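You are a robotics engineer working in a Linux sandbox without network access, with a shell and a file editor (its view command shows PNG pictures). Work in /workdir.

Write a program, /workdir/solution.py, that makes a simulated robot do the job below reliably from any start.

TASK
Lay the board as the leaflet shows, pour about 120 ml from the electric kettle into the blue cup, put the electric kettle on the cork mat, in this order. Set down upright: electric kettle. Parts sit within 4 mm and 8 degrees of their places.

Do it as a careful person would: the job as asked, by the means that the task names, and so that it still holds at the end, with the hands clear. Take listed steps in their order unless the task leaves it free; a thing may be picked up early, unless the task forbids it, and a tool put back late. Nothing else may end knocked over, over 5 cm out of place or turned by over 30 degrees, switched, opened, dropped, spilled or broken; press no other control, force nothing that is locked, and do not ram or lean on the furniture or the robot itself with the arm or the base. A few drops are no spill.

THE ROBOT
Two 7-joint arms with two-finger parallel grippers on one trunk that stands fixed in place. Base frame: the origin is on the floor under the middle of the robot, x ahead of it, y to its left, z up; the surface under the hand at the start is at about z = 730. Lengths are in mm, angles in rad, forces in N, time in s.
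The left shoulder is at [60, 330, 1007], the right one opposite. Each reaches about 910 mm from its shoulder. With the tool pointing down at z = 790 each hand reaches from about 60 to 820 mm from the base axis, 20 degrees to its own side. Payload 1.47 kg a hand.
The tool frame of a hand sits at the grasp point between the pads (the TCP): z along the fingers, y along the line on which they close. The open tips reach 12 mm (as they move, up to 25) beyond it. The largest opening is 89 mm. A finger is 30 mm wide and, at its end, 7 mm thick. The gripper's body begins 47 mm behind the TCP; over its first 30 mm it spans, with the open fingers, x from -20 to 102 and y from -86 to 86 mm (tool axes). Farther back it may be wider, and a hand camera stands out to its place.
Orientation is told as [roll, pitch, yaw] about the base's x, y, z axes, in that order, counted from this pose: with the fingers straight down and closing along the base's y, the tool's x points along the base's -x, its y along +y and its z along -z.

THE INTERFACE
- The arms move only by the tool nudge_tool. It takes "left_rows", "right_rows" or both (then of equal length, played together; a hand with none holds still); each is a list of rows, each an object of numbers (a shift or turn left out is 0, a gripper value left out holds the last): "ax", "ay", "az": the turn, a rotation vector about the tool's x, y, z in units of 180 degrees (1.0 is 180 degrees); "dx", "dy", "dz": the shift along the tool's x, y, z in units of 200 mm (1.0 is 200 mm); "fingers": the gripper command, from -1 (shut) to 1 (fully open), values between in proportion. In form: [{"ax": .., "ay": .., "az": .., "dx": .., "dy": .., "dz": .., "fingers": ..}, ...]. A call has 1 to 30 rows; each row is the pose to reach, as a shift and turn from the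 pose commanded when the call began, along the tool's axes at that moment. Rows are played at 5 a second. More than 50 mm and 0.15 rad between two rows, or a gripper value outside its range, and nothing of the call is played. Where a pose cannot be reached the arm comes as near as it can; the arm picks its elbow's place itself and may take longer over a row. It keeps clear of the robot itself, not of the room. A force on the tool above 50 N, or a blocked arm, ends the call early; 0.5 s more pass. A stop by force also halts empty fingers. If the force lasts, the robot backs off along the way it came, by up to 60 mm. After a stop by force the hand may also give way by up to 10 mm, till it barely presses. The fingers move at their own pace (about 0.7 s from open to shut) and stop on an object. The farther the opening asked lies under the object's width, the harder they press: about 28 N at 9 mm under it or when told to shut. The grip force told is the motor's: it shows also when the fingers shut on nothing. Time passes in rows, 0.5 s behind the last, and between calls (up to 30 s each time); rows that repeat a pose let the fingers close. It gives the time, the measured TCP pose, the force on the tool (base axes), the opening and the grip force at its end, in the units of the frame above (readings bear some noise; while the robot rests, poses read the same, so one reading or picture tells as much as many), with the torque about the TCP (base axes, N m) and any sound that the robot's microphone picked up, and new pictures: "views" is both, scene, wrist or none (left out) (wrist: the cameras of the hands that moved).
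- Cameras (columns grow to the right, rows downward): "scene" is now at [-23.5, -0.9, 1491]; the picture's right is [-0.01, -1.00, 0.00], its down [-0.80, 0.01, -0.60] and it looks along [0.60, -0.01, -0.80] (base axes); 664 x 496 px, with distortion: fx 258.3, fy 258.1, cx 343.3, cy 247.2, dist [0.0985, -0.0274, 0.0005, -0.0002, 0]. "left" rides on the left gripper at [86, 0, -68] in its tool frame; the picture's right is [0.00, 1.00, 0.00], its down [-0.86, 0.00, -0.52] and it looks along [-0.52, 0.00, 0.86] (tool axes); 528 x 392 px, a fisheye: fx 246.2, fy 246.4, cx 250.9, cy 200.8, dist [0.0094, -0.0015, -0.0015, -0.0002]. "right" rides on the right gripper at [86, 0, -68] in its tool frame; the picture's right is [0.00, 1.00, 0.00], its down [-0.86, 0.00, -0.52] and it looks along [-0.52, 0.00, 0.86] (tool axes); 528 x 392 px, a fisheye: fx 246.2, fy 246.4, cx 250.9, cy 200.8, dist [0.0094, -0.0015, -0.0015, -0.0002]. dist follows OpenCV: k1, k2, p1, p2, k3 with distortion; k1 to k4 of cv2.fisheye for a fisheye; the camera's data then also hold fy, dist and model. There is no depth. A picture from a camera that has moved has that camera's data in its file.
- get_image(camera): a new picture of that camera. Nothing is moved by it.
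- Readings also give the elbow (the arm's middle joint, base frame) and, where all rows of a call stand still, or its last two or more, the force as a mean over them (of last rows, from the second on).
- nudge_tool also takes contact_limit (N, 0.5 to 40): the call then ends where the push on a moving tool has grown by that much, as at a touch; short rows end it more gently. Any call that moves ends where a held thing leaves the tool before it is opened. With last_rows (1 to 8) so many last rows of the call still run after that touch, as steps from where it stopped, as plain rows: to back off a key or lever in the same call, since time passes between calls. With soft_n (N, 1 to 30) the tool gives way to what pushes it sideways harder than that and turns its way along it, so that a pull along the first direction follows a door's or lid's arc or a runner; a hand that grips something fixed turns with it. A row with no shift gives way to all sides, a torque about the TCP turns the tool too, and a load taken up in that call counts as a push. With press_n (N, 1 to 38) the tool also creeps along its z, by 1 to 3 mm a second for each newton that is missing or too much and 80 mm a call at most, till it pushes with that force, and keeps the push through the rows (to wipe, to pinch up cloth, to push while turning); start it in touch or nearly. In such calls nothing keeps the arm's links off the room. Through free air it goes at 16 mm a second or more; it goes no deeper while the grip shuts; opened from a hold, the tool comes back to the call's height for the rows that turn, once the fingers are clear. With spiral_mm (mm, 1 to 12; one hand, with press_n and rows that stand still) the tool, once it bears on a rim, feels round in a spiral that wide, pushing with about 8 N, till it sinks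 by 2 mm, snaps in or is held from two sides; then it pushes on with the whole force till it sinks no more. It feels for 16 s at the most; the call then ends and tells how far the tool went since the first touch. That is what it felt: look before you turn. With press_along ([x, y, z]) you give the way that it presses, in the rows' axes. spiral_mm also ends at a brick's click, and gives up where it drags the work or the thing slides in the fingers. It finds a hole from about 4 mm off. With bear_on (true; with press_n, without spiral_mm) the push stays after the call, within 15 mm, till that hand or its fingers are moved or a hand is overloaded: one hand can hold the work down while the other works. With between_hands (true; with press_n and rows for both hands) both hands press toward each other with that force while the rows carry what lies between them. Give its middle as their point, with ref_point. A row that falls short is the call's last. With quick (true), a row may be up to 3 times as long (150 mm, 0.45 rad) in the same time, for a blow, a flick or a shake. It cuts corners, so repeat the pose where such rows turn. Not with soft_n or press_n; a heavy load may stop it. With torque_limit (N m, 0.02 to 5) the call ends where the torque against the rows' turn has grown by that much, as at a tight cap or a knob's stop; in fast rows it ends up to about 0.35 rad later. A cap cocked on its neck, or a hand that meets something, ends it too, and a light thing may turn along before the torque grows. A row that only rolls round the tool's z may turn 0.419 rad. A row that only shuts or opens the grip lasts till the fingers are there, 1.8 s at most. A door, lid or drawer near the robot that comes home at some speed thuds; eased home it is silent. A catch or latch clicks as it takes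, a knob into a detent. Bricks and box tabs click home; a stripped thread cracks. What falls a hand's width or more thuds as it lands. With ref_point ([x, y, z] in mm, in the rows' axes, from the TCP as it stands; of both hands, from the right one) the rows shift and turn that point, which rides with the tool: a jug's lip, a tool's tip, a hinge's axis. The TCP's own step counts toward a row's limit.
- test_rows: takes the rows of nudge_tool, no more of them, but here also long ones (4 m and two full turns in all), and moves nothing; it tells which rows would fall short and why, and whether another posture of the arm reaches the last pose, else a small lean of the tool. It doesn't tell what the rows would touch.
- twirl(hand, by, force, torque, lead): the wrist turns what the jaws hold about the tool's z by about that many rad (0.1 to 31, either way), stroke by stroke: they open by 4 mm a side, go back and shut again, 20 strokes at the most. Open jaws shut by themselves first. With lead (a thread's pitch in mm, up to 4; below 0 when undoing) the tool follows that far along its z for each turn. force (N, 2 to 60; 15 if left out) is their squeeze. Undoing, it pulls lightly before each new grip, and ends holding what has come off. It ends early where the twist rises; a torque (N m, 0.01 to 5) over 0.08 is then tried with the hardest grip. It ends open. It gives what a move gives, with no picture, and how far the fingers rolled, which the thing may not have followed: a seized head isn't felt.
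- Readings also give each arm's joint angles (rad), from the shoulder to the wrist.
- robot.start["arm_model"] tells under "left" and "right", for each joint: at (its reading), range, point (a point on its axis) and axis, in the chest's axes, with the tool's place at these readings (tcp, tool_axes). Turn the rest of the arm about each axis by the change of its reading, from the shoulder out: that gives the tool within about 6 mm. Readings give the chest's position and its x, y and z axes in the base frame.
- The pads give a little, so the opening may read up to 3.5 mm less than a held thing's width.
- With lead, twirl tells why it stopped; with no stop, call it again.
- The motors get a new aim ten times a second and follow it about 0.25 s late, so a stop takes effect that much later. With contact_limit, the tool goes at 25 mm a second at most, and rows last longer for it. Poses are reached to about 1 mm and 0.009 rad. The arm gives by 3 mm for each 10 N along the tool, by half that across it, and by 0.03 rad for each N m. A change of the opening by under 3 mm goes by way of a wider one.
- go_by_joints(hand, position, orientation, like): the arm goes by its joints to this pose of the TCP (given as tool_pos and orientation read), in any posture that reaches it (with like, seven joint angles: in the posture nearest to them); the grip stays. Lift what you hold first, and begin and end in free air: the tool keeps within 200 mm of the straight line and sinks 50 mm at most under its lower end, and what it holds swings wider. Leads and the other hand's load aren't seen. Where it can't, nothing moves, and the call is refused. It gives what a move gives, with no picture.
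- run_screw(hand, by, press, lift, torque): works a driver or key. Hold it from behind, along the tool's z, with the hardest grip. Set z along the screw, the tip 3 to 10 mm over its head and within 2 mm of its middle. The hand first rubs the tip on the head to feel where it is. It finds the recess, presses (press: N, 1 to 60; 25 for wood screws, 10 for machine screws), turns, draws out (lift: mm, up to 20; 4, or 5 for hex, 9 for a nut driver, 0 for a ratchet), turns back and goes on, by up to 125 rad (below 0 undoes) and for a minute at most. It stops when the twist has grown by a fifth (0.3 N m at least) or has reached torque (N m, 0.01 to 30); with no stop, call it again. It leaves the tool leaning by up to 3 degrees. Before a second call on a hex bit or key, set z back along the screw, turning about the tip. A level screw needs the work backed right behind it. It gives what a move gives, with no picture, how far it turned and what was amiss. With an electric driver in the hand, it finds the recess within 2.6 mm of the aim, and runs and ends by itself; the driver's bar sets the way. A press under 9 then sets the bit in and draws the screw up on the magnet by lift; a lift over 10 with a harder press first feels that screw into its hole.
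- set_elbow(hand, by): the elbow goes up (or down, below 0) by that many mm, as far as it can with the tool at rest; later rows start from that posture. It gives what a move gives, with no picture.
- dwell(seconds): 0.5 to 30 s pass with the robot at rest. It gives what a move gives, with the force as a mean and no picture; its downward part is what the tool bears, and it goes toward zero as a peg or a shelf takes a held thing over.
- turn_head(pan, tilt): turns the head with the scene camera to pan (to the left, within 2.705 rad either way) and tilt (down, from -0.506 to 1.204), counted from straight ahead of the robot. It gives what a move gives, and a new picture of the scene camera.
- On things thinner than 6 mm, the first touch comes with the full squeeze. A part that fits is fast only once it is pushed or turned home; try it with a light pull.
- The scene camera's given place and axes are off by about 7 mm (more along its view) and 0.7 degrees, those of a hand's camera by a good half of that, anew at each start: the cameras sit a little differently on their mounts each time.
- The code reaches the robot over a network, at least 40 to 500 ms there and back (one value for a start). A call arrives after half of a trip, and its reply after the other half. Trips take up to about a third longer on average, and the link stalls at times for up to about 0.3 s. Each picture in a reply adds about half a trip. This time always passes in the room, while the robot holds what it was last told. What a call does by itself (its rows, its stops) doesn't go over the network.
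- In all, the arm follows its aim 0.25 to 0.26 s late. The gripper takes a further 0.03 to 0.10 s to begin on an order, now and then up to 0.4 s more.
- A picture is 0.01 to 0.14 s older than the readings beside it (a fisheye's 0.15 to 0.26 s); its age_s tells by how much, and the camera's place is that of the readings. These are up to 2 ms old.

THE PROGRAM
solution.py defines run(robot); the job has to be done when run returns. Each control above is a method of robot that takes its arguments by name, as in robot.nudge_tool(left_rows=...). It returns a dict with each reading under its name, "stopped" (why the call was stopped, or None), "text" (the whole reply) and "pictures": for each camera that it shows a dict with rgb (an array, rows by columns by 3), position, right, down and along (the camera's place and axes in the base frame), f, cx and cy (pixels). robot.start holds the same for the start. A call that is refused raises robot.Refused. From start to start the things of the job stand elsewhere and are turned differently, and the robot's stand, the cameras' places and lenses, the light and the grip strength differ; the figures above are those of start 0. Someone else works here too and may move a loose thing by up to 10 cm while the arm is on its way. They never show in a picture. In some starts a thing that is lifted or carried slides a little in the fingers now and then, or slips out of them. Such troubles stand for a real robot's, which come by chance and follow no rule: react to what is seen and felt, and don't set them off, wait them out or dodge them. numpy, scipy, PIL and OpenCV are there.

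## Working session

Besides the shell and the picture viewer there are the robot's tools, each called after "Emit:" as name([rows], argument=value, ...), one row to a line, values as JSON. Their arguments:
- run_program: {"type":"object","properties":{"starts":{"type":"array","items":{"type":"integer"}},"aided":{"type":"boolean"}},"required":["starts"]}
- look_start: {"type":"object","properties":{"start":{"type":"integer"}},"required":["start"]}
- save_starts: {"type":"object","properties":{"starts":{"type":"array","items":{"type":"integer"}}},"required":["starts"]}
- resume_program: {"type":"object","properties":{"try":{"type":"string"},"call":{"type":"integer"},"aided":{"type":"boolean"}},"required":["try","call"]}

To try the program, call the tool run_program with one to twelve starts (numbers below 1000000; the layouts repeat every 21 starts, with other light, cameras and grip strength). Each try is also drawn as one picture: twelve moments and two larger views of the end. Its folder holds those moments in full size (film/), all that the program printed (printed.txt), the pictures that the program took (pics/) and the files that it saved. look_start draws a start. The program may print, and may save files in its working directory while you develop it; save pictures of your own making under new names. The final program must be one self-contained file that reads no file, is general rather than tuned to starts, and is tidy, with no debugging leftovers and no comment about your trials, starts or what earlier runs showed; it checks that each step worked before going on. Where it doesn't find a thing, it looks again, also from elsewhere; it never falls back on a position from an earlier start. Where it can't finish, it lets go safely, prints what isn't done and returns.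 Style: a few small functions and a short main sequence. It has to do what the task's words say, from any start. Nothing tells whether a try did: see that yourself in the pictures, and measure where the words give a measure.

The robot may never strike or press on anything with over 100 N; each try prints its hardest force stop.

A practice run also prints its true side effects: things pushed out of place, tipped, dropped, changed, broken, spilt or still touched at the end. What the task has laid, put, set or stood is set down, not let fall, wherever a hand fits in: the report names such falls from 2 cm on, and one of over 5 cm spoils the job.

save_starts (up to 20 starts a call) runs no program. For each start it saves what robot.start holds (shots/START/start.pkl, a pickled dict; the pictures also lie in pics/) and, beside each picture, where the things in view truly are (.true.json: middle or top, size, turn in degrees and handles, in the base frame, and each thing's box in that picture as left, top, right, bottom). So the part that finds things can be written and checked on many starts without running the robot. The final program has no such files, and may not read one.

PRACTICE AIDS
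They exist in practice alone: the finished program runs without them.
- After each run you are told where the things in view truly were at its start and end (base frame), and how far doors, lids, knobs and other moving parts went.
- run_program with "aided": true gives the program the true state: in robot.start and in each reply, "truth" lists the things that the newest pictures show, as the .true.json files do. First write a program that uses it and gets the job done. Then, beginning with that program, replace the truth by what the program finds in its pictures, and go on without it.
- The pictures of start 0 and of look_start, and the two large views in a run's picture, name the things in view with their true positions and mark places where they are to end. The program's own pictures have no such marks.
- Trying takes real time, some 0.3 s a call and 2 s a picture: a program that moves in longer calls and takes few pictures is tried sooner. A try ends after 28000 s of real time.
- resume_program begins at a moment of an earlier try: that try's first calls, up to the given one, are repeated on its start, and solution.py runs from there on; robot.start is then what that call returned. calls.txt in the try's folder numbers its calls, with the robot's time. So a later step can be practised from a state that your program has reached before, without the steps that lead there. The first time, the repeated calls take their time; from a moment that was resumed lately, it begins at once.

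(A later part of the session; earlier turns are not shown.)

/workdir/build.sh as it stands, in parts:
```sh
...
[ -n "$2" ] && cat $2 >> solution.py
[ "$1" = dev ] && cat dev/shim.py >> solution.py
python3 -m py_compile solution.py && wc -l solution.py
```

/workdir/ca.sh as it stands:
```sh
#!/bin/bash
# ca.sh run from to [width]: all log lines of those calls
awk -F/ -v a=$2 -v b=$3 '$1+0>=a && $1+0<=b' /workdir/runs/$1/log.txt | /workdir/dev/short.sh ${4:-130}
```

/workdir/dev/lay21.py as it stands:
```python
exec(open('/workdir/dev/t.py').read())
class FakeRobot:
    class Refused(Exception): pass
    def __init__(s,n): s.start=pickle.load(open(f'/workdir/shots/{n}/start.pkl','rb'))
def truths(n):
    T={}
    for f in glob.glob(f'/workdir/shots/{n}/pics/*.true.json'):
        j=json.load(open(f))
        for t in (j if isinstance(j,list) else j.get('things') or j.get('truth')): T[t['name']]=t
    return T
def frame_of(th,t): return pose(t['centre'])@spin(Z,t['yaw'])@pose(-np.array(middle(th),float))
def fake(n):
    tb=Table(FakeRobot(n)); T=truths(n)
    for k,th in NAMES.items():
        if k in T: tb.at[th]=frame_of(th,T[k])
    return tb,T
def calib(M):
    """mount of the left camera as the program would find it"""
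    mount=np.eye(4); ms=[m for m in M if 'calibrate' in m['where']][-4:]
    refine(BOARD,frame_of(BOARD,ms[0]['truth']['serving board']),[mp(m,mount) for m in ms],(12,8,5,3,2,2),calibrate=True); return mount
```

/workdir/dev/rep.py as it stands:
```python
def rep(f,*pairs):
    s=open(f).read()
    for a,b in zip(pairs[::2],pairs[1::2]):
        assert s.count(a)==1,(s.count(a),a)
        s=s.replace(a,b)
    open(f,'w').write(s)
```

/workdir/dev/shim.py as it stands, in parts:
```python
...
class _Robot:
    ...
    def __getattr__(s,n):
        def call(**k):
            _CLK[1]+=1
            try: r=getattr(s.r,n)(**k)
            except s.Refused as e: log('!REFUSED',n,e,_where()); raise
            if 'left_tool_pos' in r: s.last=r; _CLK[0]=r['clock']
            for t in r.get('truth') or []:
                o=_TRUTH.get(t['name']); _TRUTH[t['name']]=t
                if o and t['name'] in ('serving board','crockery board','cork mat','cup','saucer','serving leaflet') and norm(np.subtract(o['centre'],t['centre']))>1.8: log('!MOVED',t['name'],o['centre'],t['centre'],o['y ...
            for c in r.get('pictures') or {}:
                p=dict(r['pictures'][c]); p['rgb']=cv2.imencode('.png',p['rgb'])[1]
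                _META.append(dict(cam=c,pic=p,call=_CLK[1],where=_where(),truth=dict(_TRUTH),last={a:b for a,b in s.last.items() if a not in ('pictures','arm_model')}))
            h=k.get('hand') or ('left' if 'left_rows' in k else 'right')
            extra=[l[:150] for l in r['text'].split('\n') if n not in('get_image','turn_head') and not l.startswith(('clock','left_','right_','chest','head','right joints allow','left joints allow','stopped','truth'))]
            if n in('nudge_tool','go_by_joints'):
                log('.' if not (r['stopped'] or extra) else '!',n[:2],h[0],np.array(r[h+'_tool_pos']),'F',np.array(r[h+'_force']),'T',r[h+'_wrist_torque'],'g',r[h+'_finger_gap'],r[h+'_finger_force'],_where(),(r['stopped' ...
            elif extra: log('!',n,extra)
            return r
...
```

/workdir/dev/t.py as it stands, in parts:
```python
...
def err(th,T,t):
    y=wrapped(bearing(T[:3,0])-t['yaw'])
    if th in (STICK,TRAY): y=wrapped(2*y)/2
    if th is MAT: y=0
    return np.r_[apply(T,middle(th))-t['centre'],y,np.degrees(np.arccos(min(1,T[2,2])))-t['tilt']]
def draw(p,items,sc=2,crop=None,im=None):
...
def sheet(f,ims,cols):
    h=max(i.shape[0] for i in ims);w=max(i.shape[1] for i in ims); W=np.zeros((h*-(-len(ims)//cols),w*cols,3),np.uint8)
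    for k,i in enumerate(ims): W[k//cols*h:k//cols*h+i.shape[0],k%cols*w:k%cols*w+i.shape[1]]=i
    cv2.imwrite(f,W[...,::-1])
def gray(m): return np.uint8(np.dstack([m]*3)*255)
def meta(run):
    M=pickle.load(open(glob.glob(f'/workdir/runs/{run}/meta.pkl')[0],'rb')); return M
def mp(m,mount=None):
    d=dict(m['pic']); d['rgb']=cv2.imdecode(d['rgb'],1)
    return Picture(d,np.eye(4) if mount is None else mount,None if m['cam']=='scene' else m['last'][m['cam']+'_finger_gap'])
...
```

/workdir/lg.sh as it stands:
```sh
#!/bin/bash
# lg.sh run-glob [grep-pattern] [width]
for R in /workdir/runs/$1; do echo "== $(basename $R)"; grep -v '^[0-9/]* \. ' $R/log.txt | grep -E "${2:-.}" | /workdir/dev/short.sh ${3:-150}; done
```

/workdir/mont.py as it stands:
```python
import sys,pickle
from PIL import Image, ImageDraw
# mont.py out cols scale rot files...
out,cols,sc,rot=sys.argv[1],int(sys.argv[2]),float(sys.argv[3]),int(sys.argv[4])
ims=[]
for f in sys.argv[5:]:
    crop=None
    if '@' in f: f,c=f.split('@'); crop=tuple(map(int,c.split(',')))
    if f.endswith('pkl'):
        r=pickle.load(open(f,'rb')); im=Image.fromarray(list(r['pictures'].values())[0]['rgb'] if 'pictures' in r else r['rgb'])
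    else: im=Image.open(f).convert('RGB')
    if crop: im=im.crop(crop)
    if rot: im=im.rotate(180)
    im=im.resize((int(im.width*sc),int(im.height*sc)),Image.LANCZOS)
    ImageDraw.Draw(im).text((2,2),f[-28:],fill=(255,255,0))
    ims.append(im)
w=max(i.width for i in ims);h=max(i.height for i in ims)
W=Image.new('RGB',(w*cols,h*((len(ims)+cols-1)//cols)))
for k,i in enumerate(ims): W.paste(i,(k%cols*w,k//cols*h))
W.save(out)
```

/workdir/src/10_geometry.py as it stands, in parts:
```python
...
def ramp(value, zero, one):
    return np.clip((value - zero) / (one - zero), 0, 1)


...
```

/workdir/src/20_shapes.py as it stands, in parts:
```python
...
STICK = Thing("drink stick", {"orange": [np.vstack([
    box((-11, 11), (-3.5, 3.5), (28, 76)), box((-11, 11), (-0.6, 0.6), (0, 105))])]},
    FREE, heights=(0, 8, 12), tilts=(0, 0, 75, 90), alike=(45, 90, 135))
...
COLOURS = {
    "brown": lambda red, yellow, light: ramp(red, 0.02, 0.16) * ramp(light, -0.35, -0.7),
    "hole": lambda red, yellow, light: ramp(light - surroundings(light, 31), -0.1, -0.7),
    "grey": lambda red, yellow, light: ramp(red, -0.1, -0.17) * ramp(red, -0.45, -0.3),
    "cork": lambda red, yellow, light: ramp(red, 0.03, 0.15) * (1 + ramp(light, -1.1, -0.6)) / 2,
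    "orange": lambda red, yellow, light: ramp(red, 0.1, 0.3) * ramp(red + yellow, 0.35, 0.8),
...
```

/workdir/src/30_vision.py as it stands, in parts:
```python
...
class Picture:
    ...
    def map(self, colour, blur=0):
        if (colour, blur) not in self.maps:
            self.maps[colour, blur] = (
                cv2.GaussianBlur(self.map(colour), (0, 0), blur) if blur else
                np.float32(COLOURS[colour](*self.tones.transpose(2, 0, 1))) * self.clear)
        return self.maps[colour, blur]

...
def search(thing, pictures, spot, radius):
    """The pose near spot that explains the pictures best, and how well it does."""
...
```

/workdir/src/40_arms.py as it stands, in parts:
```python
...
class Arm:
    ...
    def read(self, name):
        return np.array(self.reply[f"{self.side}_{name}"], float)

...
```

View /tmp/a.png

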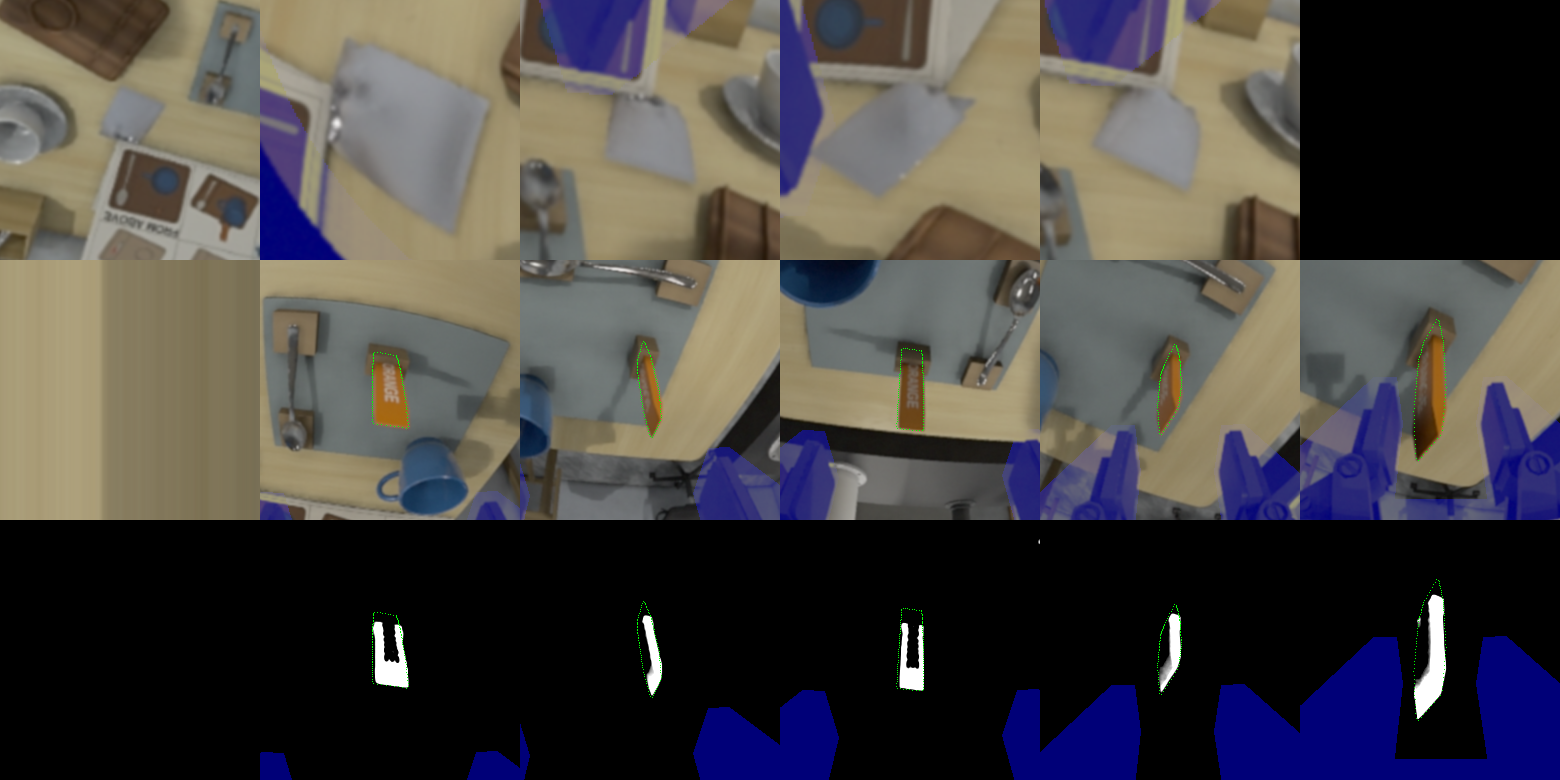

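```bash
cd /workdir; python3 - <<'E'
exec(open('dev/rep.py').read())
rep('dev/shim.py',"'stopped','truth')","'stopped','truth','stops so far','hardest press','every row is in')")
E
cat > /tmp/a.py <<'E'
exec(open('/workdir/dev/lay21.py').read())
np.set_printoptions(precision=1)
old=COLOURS['orange']
def new(red,yellow,light):
    reddish=ramp(red,0.1,0.22)
    return np.maximum(old(red,yellow,light), reddish*(1-cv2.medianBlur(np.uint8(255*reddish),61)/255))
ims=[]
for r in sorted(glob.glob('runs/01[468]*')):
    r=r[5:]; M=meta(r); mount=calib(M); i=[i for i,m in enumerate(M) if 'circle<find' in m['where']][0]; t=M[i+2]['truth']['drink stick']; print(r,end=' ')
    for c in (old,new):
        COLOURS['orange']=c; ps=[mp(m,mount) for m in M[i:i+3]]
        f,q=search(STICK,ps,np.array(t['centre'])+[40,0,0],170); print('%.2f'%q,err(STICK,f,t),end=' ')
    print()
    if len(ims)<16: ims+=[draw(p,[(STICK,f)],1,160,im=gray(p.map('orange'))) for p in ps[:2]]
sheet('/tmp/a.png',ims,8)
M=meta('018_start14'); sheet('/tmp/b.png',[cv2.imdecode(M[i]['pic']['rgb'],1)[60:380] for i in (0,1)],2)
E
python3 /tmp/a.py; python3 mont.py /tmp/c.png 1 1 0 /tmp/a.png /tmp/b.png; ./ca.sh 018_start19 133 140 110;  ./lg.sh 018_start19 'headings|test_rows' 260 | head -7
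```

```text
014_start10 0.64 [-0.1 -0.3  0.5  0.8  0. ] 0.71 [-0.1 -0.3  0.5  1.2  0. ] 
014_start2 0.51 [-3.  -0.9  0.5 18.5  0. ] 0.66 [ 0.4 -0.5  0.5  1.7  0. ] 
014_start7 0.68 [0.4 0.2 0.5 0.4 0. ] 0.72 [0.3 0.2 0.5 0.5 0. ] 
016_start1 0.63 [ 0.1 -0.2  0.5 -0.6  0. ] 0.70 [-0.1 -0.2  0.5  0.4  0. ] 
016_start15 0.62 [ 1.1  1.   0.5 -1.8  0. ] 0.70 [ 1.   0.9  0.5 -0.3  0. ] 
016_start19 0.63 [ 1.1 -0.2  0.5 -0.4  0. ] 0.71 [ 1.  -0.3  0.5  0.2  0. ] 
018_start11 0.67 [ 0.1 -0.2  0.5 -2.6  0. ] 0.72 [-0.1 -0.2  0.5 -1.6  0. ] 
018_start12 0.62 [-0.2 -0.2  0.5 -0.4  0. ] 0.70 [-0.1 -0.1  0.5 -1.   0. ] 
018_start13 0.58 [-4.5 -1.   0.5 33.2  0. ] 0.69 [ 1.  -0.2  0.5  0.5  0. ] 
018_start14 0.56 [-4.9 -1.4  0.5 26.1  0. ] 0.67 [-0.3  0.3  0.5  0.3  0. ] 
018_start16 0.65 [-0.5  0.6  0.5 -0.1  0. ] 0.74 [-0.5  0.6  0.5  0.2  0. ] 
018_start19 0.64 [ 0.6  0.4  0.5 -0.5  0. ] 0.72 [0.5 0.3 0.5 0.1 0. ] 
133/248 inhand blue cup [-1.3 -14.6 -5.9 -131.2 1.]
134/250 . nu l [519. 315.7 815.4] F [0.1 -0.8 -2.1] g 78.3 27.9 set_in_place
135/256 . nu l [336.2 12.2 867.8] F [0.3 0.1 -2.5] g 78.3 27.6 carry<set_in_place
136/258 ! nu l [337.2 12.2 852.6] F [-0.6 0. -0.2] g 78.3 27.9 set_in_place row 4 TOUCH
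137/258 inhand blue cup [-14.7 3.9 1. -64.4 0.6]
137/258 refine serving board pic 39 q 0.00 [0.8 0.2 0. -0.5 0.] track<set_in_place
137/258 search serving board pic 39 q 0.23 [17.5 -272.2 0. 40.2 0.] track<set_in_place
138/260 search serving board pic 40 q 0.61 [-8.4 1.4 0. -179.7 0.] survey<track<set_in_place
139/263 ! nu l [340.8 11.8 842.4] F [0. 0.4 3.4] g 78.3 28.0 move_exactly<set_in_place row 9 the force on the 
140/264 ! nu l [340.2 11.8 842.3] F [0.6 0.5 1.1] g 78.3 27.5 set_in_place row 3 TOUCH
== 018_start19
184/361 headings [30.3 28.6 28.6 36.7 40.4 37.5 30. 20.8 18.4 16.4 13.9 8.9] [0. 0. 0. 0. 0. 0. 0. 18.2 18.2 18.2 18.2 24.9]
197/390 headings [29.8 22.5 24.9 36.4 46.1 44.7 34.1 28.7 24.4 27.7 35.7 42.] [0. 0. 0. 0. 0. 0. 0. 18.2 18.2 18.2 18.2 24.9]
198/390 ! test_rows ['every row is in reach']
284/484 ! test_rows ["right hand would fall short: row 3, 4, 5, 6, 7, 8, 9, 10, 11 (row 3: the arm would meet the robot's body; short by 20.0 mm and 0.07 rad; another postu"]
285/484 ! test_rows ["right hand would fall short: row 3, 4, 5, 6, 7, 8, 9, 10, 11 (row 3: the arm would meet the robot's body; short by 24.0 mm and 0.105 rad; another post"]
286/484 ! test_rows ["right hand would fall short: row 4, 5, 6, 7, 8, 9, 10, 11 (row 4: the arm would meet the robot's body; short by 42.0 mm and 0.14 rad; another posture "]
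```

View /tmp/c.png

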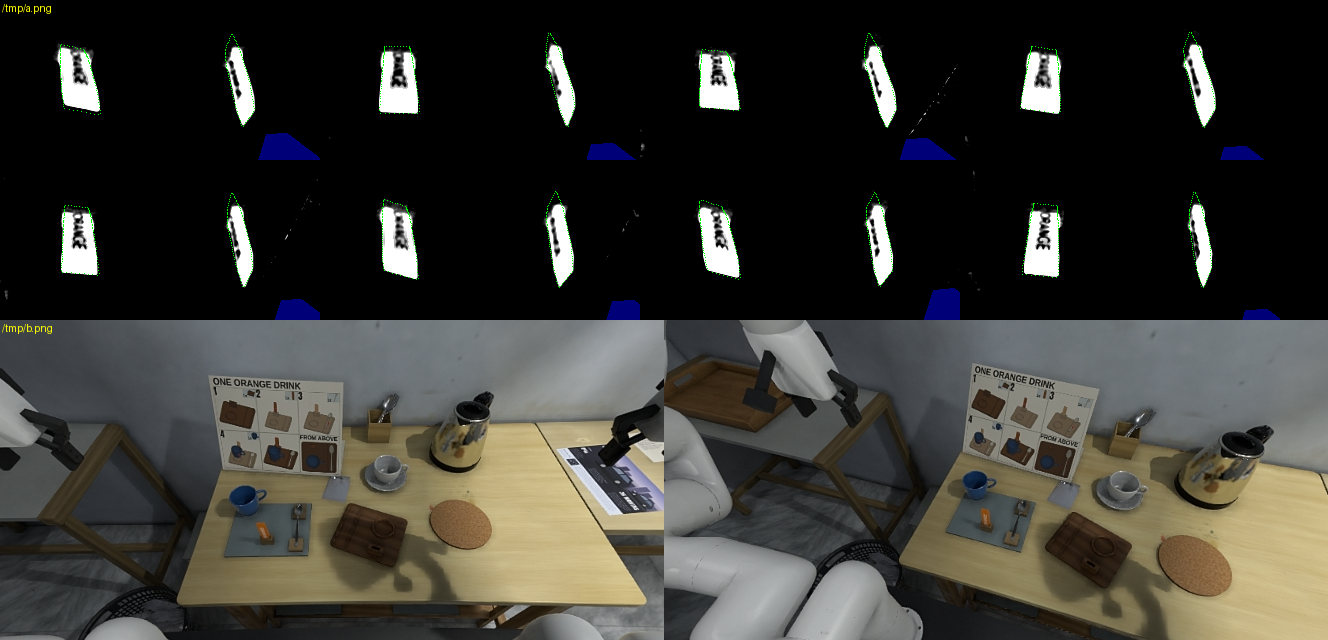

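```bash
cd /workdir && wc -l src/* && cat build.sh
```

```text
   99 src/10_geometry.py
  101 src/20_shapes.py
  239 src/30_vision.py
  211 src/40_arms.py
  147 src/50_table.py
  162 src/60_lay.py
  111 src/70_kettle.py
  133 src/80_pour.py
   35 src/90_main.py
 1238 total
#!/bin/bash
# ./build.sh dev [extra.py] | final
cd /workdir; cat src/*.py > solution.py
[ -n "$2" ] && cat $2 >> solution.py
[ "$1" = dev ] && cat dev/shim.py >> solution.py
python3 -m py_compile solution.py && wc -l solution.py
```

```bash
cd /workdir && cat src/10_* src/20_*
```

```text
"""Lay the serving board, pour 120 ml into the blue cup, stand the kettle on the cork mat.

Things are found by fitting their shapes to edges in the pictures. The left hand lays the
board and then watches while the right hand pours. Lengths are in mm, poses are 4 x 4 matrices.
"""
from dataclasses import dataclass, replace
from itertools import product

import cv2
import numpy as np
from numpy.linalg import inv, norm
from scipy.spatial.transform import Rotation

X, Y, Z = np.eye(3)
TABLE = 730.0
RANDOM = np.random.default_rng(0)


class Trouble(Exception):
    """A step could not be done."""


# ---------------------------------------------------------------- geometry

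def pose(at=(0, 0, 0), turn=(0, 0, 0)):
    """A pose, or a stack of poses, from a position and a rotation vector."""
    at, turn = np.broadcast_arrays(np.asarray(at, float), np.asarray(turn, float))
    result = np.zeros(at.shape[:-1] + (4, 4))
    result[..., :3, :3] = Rotation.from_rotvec(turn.copy()).as_matrix()
    result[..., :3, 3], result[..., 3, 3] = at, 1
    return result


def spin(axis, degrees):
    return pose(turn=np.multiply.outer(np.radians(degrees), axis))


def about(point, turn):
    return pose(point) @ turn @ pose(-point)


def lifted(frame, height):
    return pose(Z * height) @ frame


def place(frame):
    return frame[..., :3, 3]


def turn_of(frame):
    return Rotation.from_matrix(frame[..., :3, :3]).as_rotvec()


def apply(frame, points):
    points = np.asarray(points, float)
    shift = place(frame) if points.ndim == 1 else place(frame)[..., None, :]
    return points @ frame[..., :3, :3].swapaxes(-1, -2) + shift


def unit(vector):
    return vector / np.maximum(norm(vector, axis=-1, keepdims=True), 1e-9)


def bearing(vector):
    return np.degrees(np.arctan2(vector[1], vector[0]))


def tilt_of(axis):
    return np.degrees(np.arccos(np.clip(axis[2], -1, 1)))


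def wrapped(degrees, middle=0):
    return (degrees - middle + 180) % 360 + middle - 180


def apart(a, b):
    """How far two poses differ, in mm and in degrees."""
    return norm(place(a) - place(b)), np.degrees(norm(turn_of(inv(a) @ b)))


def near(a, b, mm, degrees):
    return bool(np.all(np.less(apart(a, b), (mm, degrees))))


def between(start, end, step=40, turn=0.12):
    """Evenly spaced poses that lead from start to end."""
    shift, twist = place(inv(start) @ end), turn_of(inv(start) @ end)
    count = int(max(norm(shift) / step, norm(twist) / turn)) + 1
    return [start @ pose(shift * i / count, twist * i / count) for i in range(1, count + 1)]


def ramp(value, zero, one):
    return np.clip((value - zero) / (one - zero), 0, 1)


DOWN = spin(Y, 180)
HAND_CAMERA = pose([86, 0, -68]) @ spin(Y, -31.2)


# ---------------------------------------------------------------- the things and their shapes

def ring(radius, z, count=40):
    return apply(spin(Z, np.arange(count) * 360 / count), [radius, 0, z])


def lathe(*profile):
    return np.vstack([ring(radius, z) for radius, z in profile])


def box(xs, ys, zs):
    return np.array(list(product(xs, ys, zs)), float)


def slab(half_x, half_y, corner, heights):
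    points = apply(spin(Z, 9), np.vstack([ring(corner, z, 20) for z in heights]))
    return points + np.sign(points) * [half_x - corner, half_y - corner, 0]


def tube(*nodes):
    """Convex pieces of a bar in the x-z plane; a node is x, z, half thickness, half width."""
    ball = np.vstack([ring(np.cos(a), np.sin(a), 12) for a in np.radians([-80, -40, 0, 40, 80])])
    balls = [ball[:, [0, 2, 1]] * [thick, wide, thick] + [x, 0, z] for x, z, thick, wide in nodes]
    return [np.vstack(pair) for pair in zip(balls, balls[1:])]


LEVEL, FREE = (1, 1, 0, 0, 0, 1), (1, 1, 1, 1, 1, 1)


@dataclass(eq=False)
class Thing:
    name: str
    pieces: dict             # colour -> convex point sets, the main piece first
    freedom: tuple = LEVEL   # how freely it shifts along and turns about its own axes
    heights: tuple = (0,)    # the surfaces it may stand on, above the table
    tilts: tuple = (0,)      # how it may lean, in degrees
    alike: tuple = ()        # turns that look much the same, in degrees
    enough: float = 0.5      # the share of its outline that must be seen
    unseen: tuple = ()       # pieces that take up room but have no colour of their own

    def __post_init__(self):
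        self.colour, self.main = next(iter(self.pieces.items()))
        self.middle = self.main[0].mean(axis=0)
        self.solids = [*self.main, *self.unseen]
        self.points = np.vstack(self.solids)


BOARD = Thing("serving board", {
    "brown": [slab(100.3, 85.2, 15.5, (2, 11)), box((-56.7, -13), (51.3, 72.5), (12, 40))],
    "hole": [box((-47, -23), (58, 66), (40,))]}, alike=(90, 180, 270))
TRAY = Thing("crockery board", {"grey": [slab(120, 95, 2, (0, 8))]}, alike=(90,), enough=0.4)
MAT = Thing("cork mat", {"cork": [lathe((90, 1), (90, 7))]})
STICK = Thing("drink stick", {"orange": [np.vstack([
    box((-11, 11), (-3.5, 3.5), (28, 76)), box((-11, 11), (-0.6, 0.6), (0, 105))])]},
    FREE, heights=(0, 8, 12), tilts=(0, 0, 75, 90), alike=(45, 90, 135))
SPOON = Thing("teaspoon", {"steel": [
    lathe((1, 10.3), (0.7, 4), (0.25, 0.5)) * [24.4, 14.3, 1] + [50, 0, 0],
    *tube((-73, 1.5, 1.2, 4.5), (-50, 1.2, 1.2, 4.7), (-10, 9, 1.2, 3), (27, 14.3, 1.2, 2.1))]},
    (1, 1, 1, 0.1, 0.2, 1), heights=(0, 8, 12, 20), alike=(180,))
CUP_BODY = [(25, 8), (33, 19), (36.3, 35), (38.4, 56), (40, 71.3)]
CUP = Thing("blue cup", {"blue": [
    lathe(*CUP_BODY), lathe((26.5, 0), (26.5, 9)),
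    *tube(*[(x, z, 3.6, 4.1) for x, z in
            [(38, 61), (52, 60), (62, 54), (65.6, 43), (61, 32), (50, 26), (33, 24.5)]])]},
    FREE, heights=(0, 8, 12), tilts=(0, 0, 15, 40, 85), alike=tuple(range(20, 360, 20)))
KETTLE_BODY = [(86, 14), (82, 45), (75, 80), (67, 115), (59, 150), (51, 188)]
SPOUT = np.array([-80, 0, 187])
KETTLE = Thing("kettle", {"black": [
    lathe((49, 195), (31, 201)),
    *tube((58, 187, 18, 26), (96, 187, 17.5, 20), (131, 175.5, 12.5, 19.5), (143, 158.5, 13, 18.5),
          (146, 111, 13.5, 17.5), (140.5, 74, 14, 17), (127.5, 49, 14, 17), (111, 36, 16.5, 17),
          (91, 34, 16, 17)),
    lathe((84, 0), (87, 5), (87.5, 14)),
    np.array([SPOUT + 2 * Y, SPOUT - 2 * Y, (-51, 24, 189), (-51, -24, 189)])]},
    alike=(-30, -15, 15, 30), unseen=(lathe(*KETTLE_BODY), np.linspace(SPOUT, (-67, 0, 115), 8)))

# What the leaflet shows, in its order: each part's place in the frame of the serving board.
LEAFLET = {STICK: pose([-35, 62, 12]),
           SPOON: pose([70, 0, 12]) @ spin(Z, 90),
           CUP: pose([-35, -25, 12])}

# How much a pixel looks like a colour, from its redness, yellowness and lightness
# (logarithms, counted from those of the table).
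COLOURS = {
    "brown": lambda red, yellow, light: ramp(red, 0.02, 0.16) * ramp(light, -0.35, -0.7),
    "hole": lambda red, yellow, light: ramp(light - surroundings(light, 31), -0.1, -0.7),
    "grey": lambda red, yellow, light: ramp(red, -0.1, -0.17) * ramp(red, -0.45, -0.3),
    "cork": lambda red, yellow, light: ramp(red, 0.03, 0.15) * (1 + ramp(light, -1.1, -0.6)) / 2,
    "orange": lambda red, yellow, light: ramp(red, 0.1, 0.3) * ramp(red + yellow, 0.35, 0.8),
    "blue": lambda red, yellow, light: ramp(red + yellow, 0, -1.1),
    "black": lambda red, yellow, light: ramp(light, -0.45, -1.7),
    "steel": lambda red, yellow, light: np.maximum(
        ramp(yellow, -0.08, -0.22) * ramp(red, -0.19, -0.13) * ramp(red, 0.12, 0.02),
        ramp(abs(light - surroundings(light, 21)), 0.1, 0.4) * ramp(yellow, 0, -0.12)),
}


def surroundings(light, size):
    return cv2.medianBlur(np.uint8(ramp(light, -4, 1) * 255), size) / np.float32(51) - 4
```

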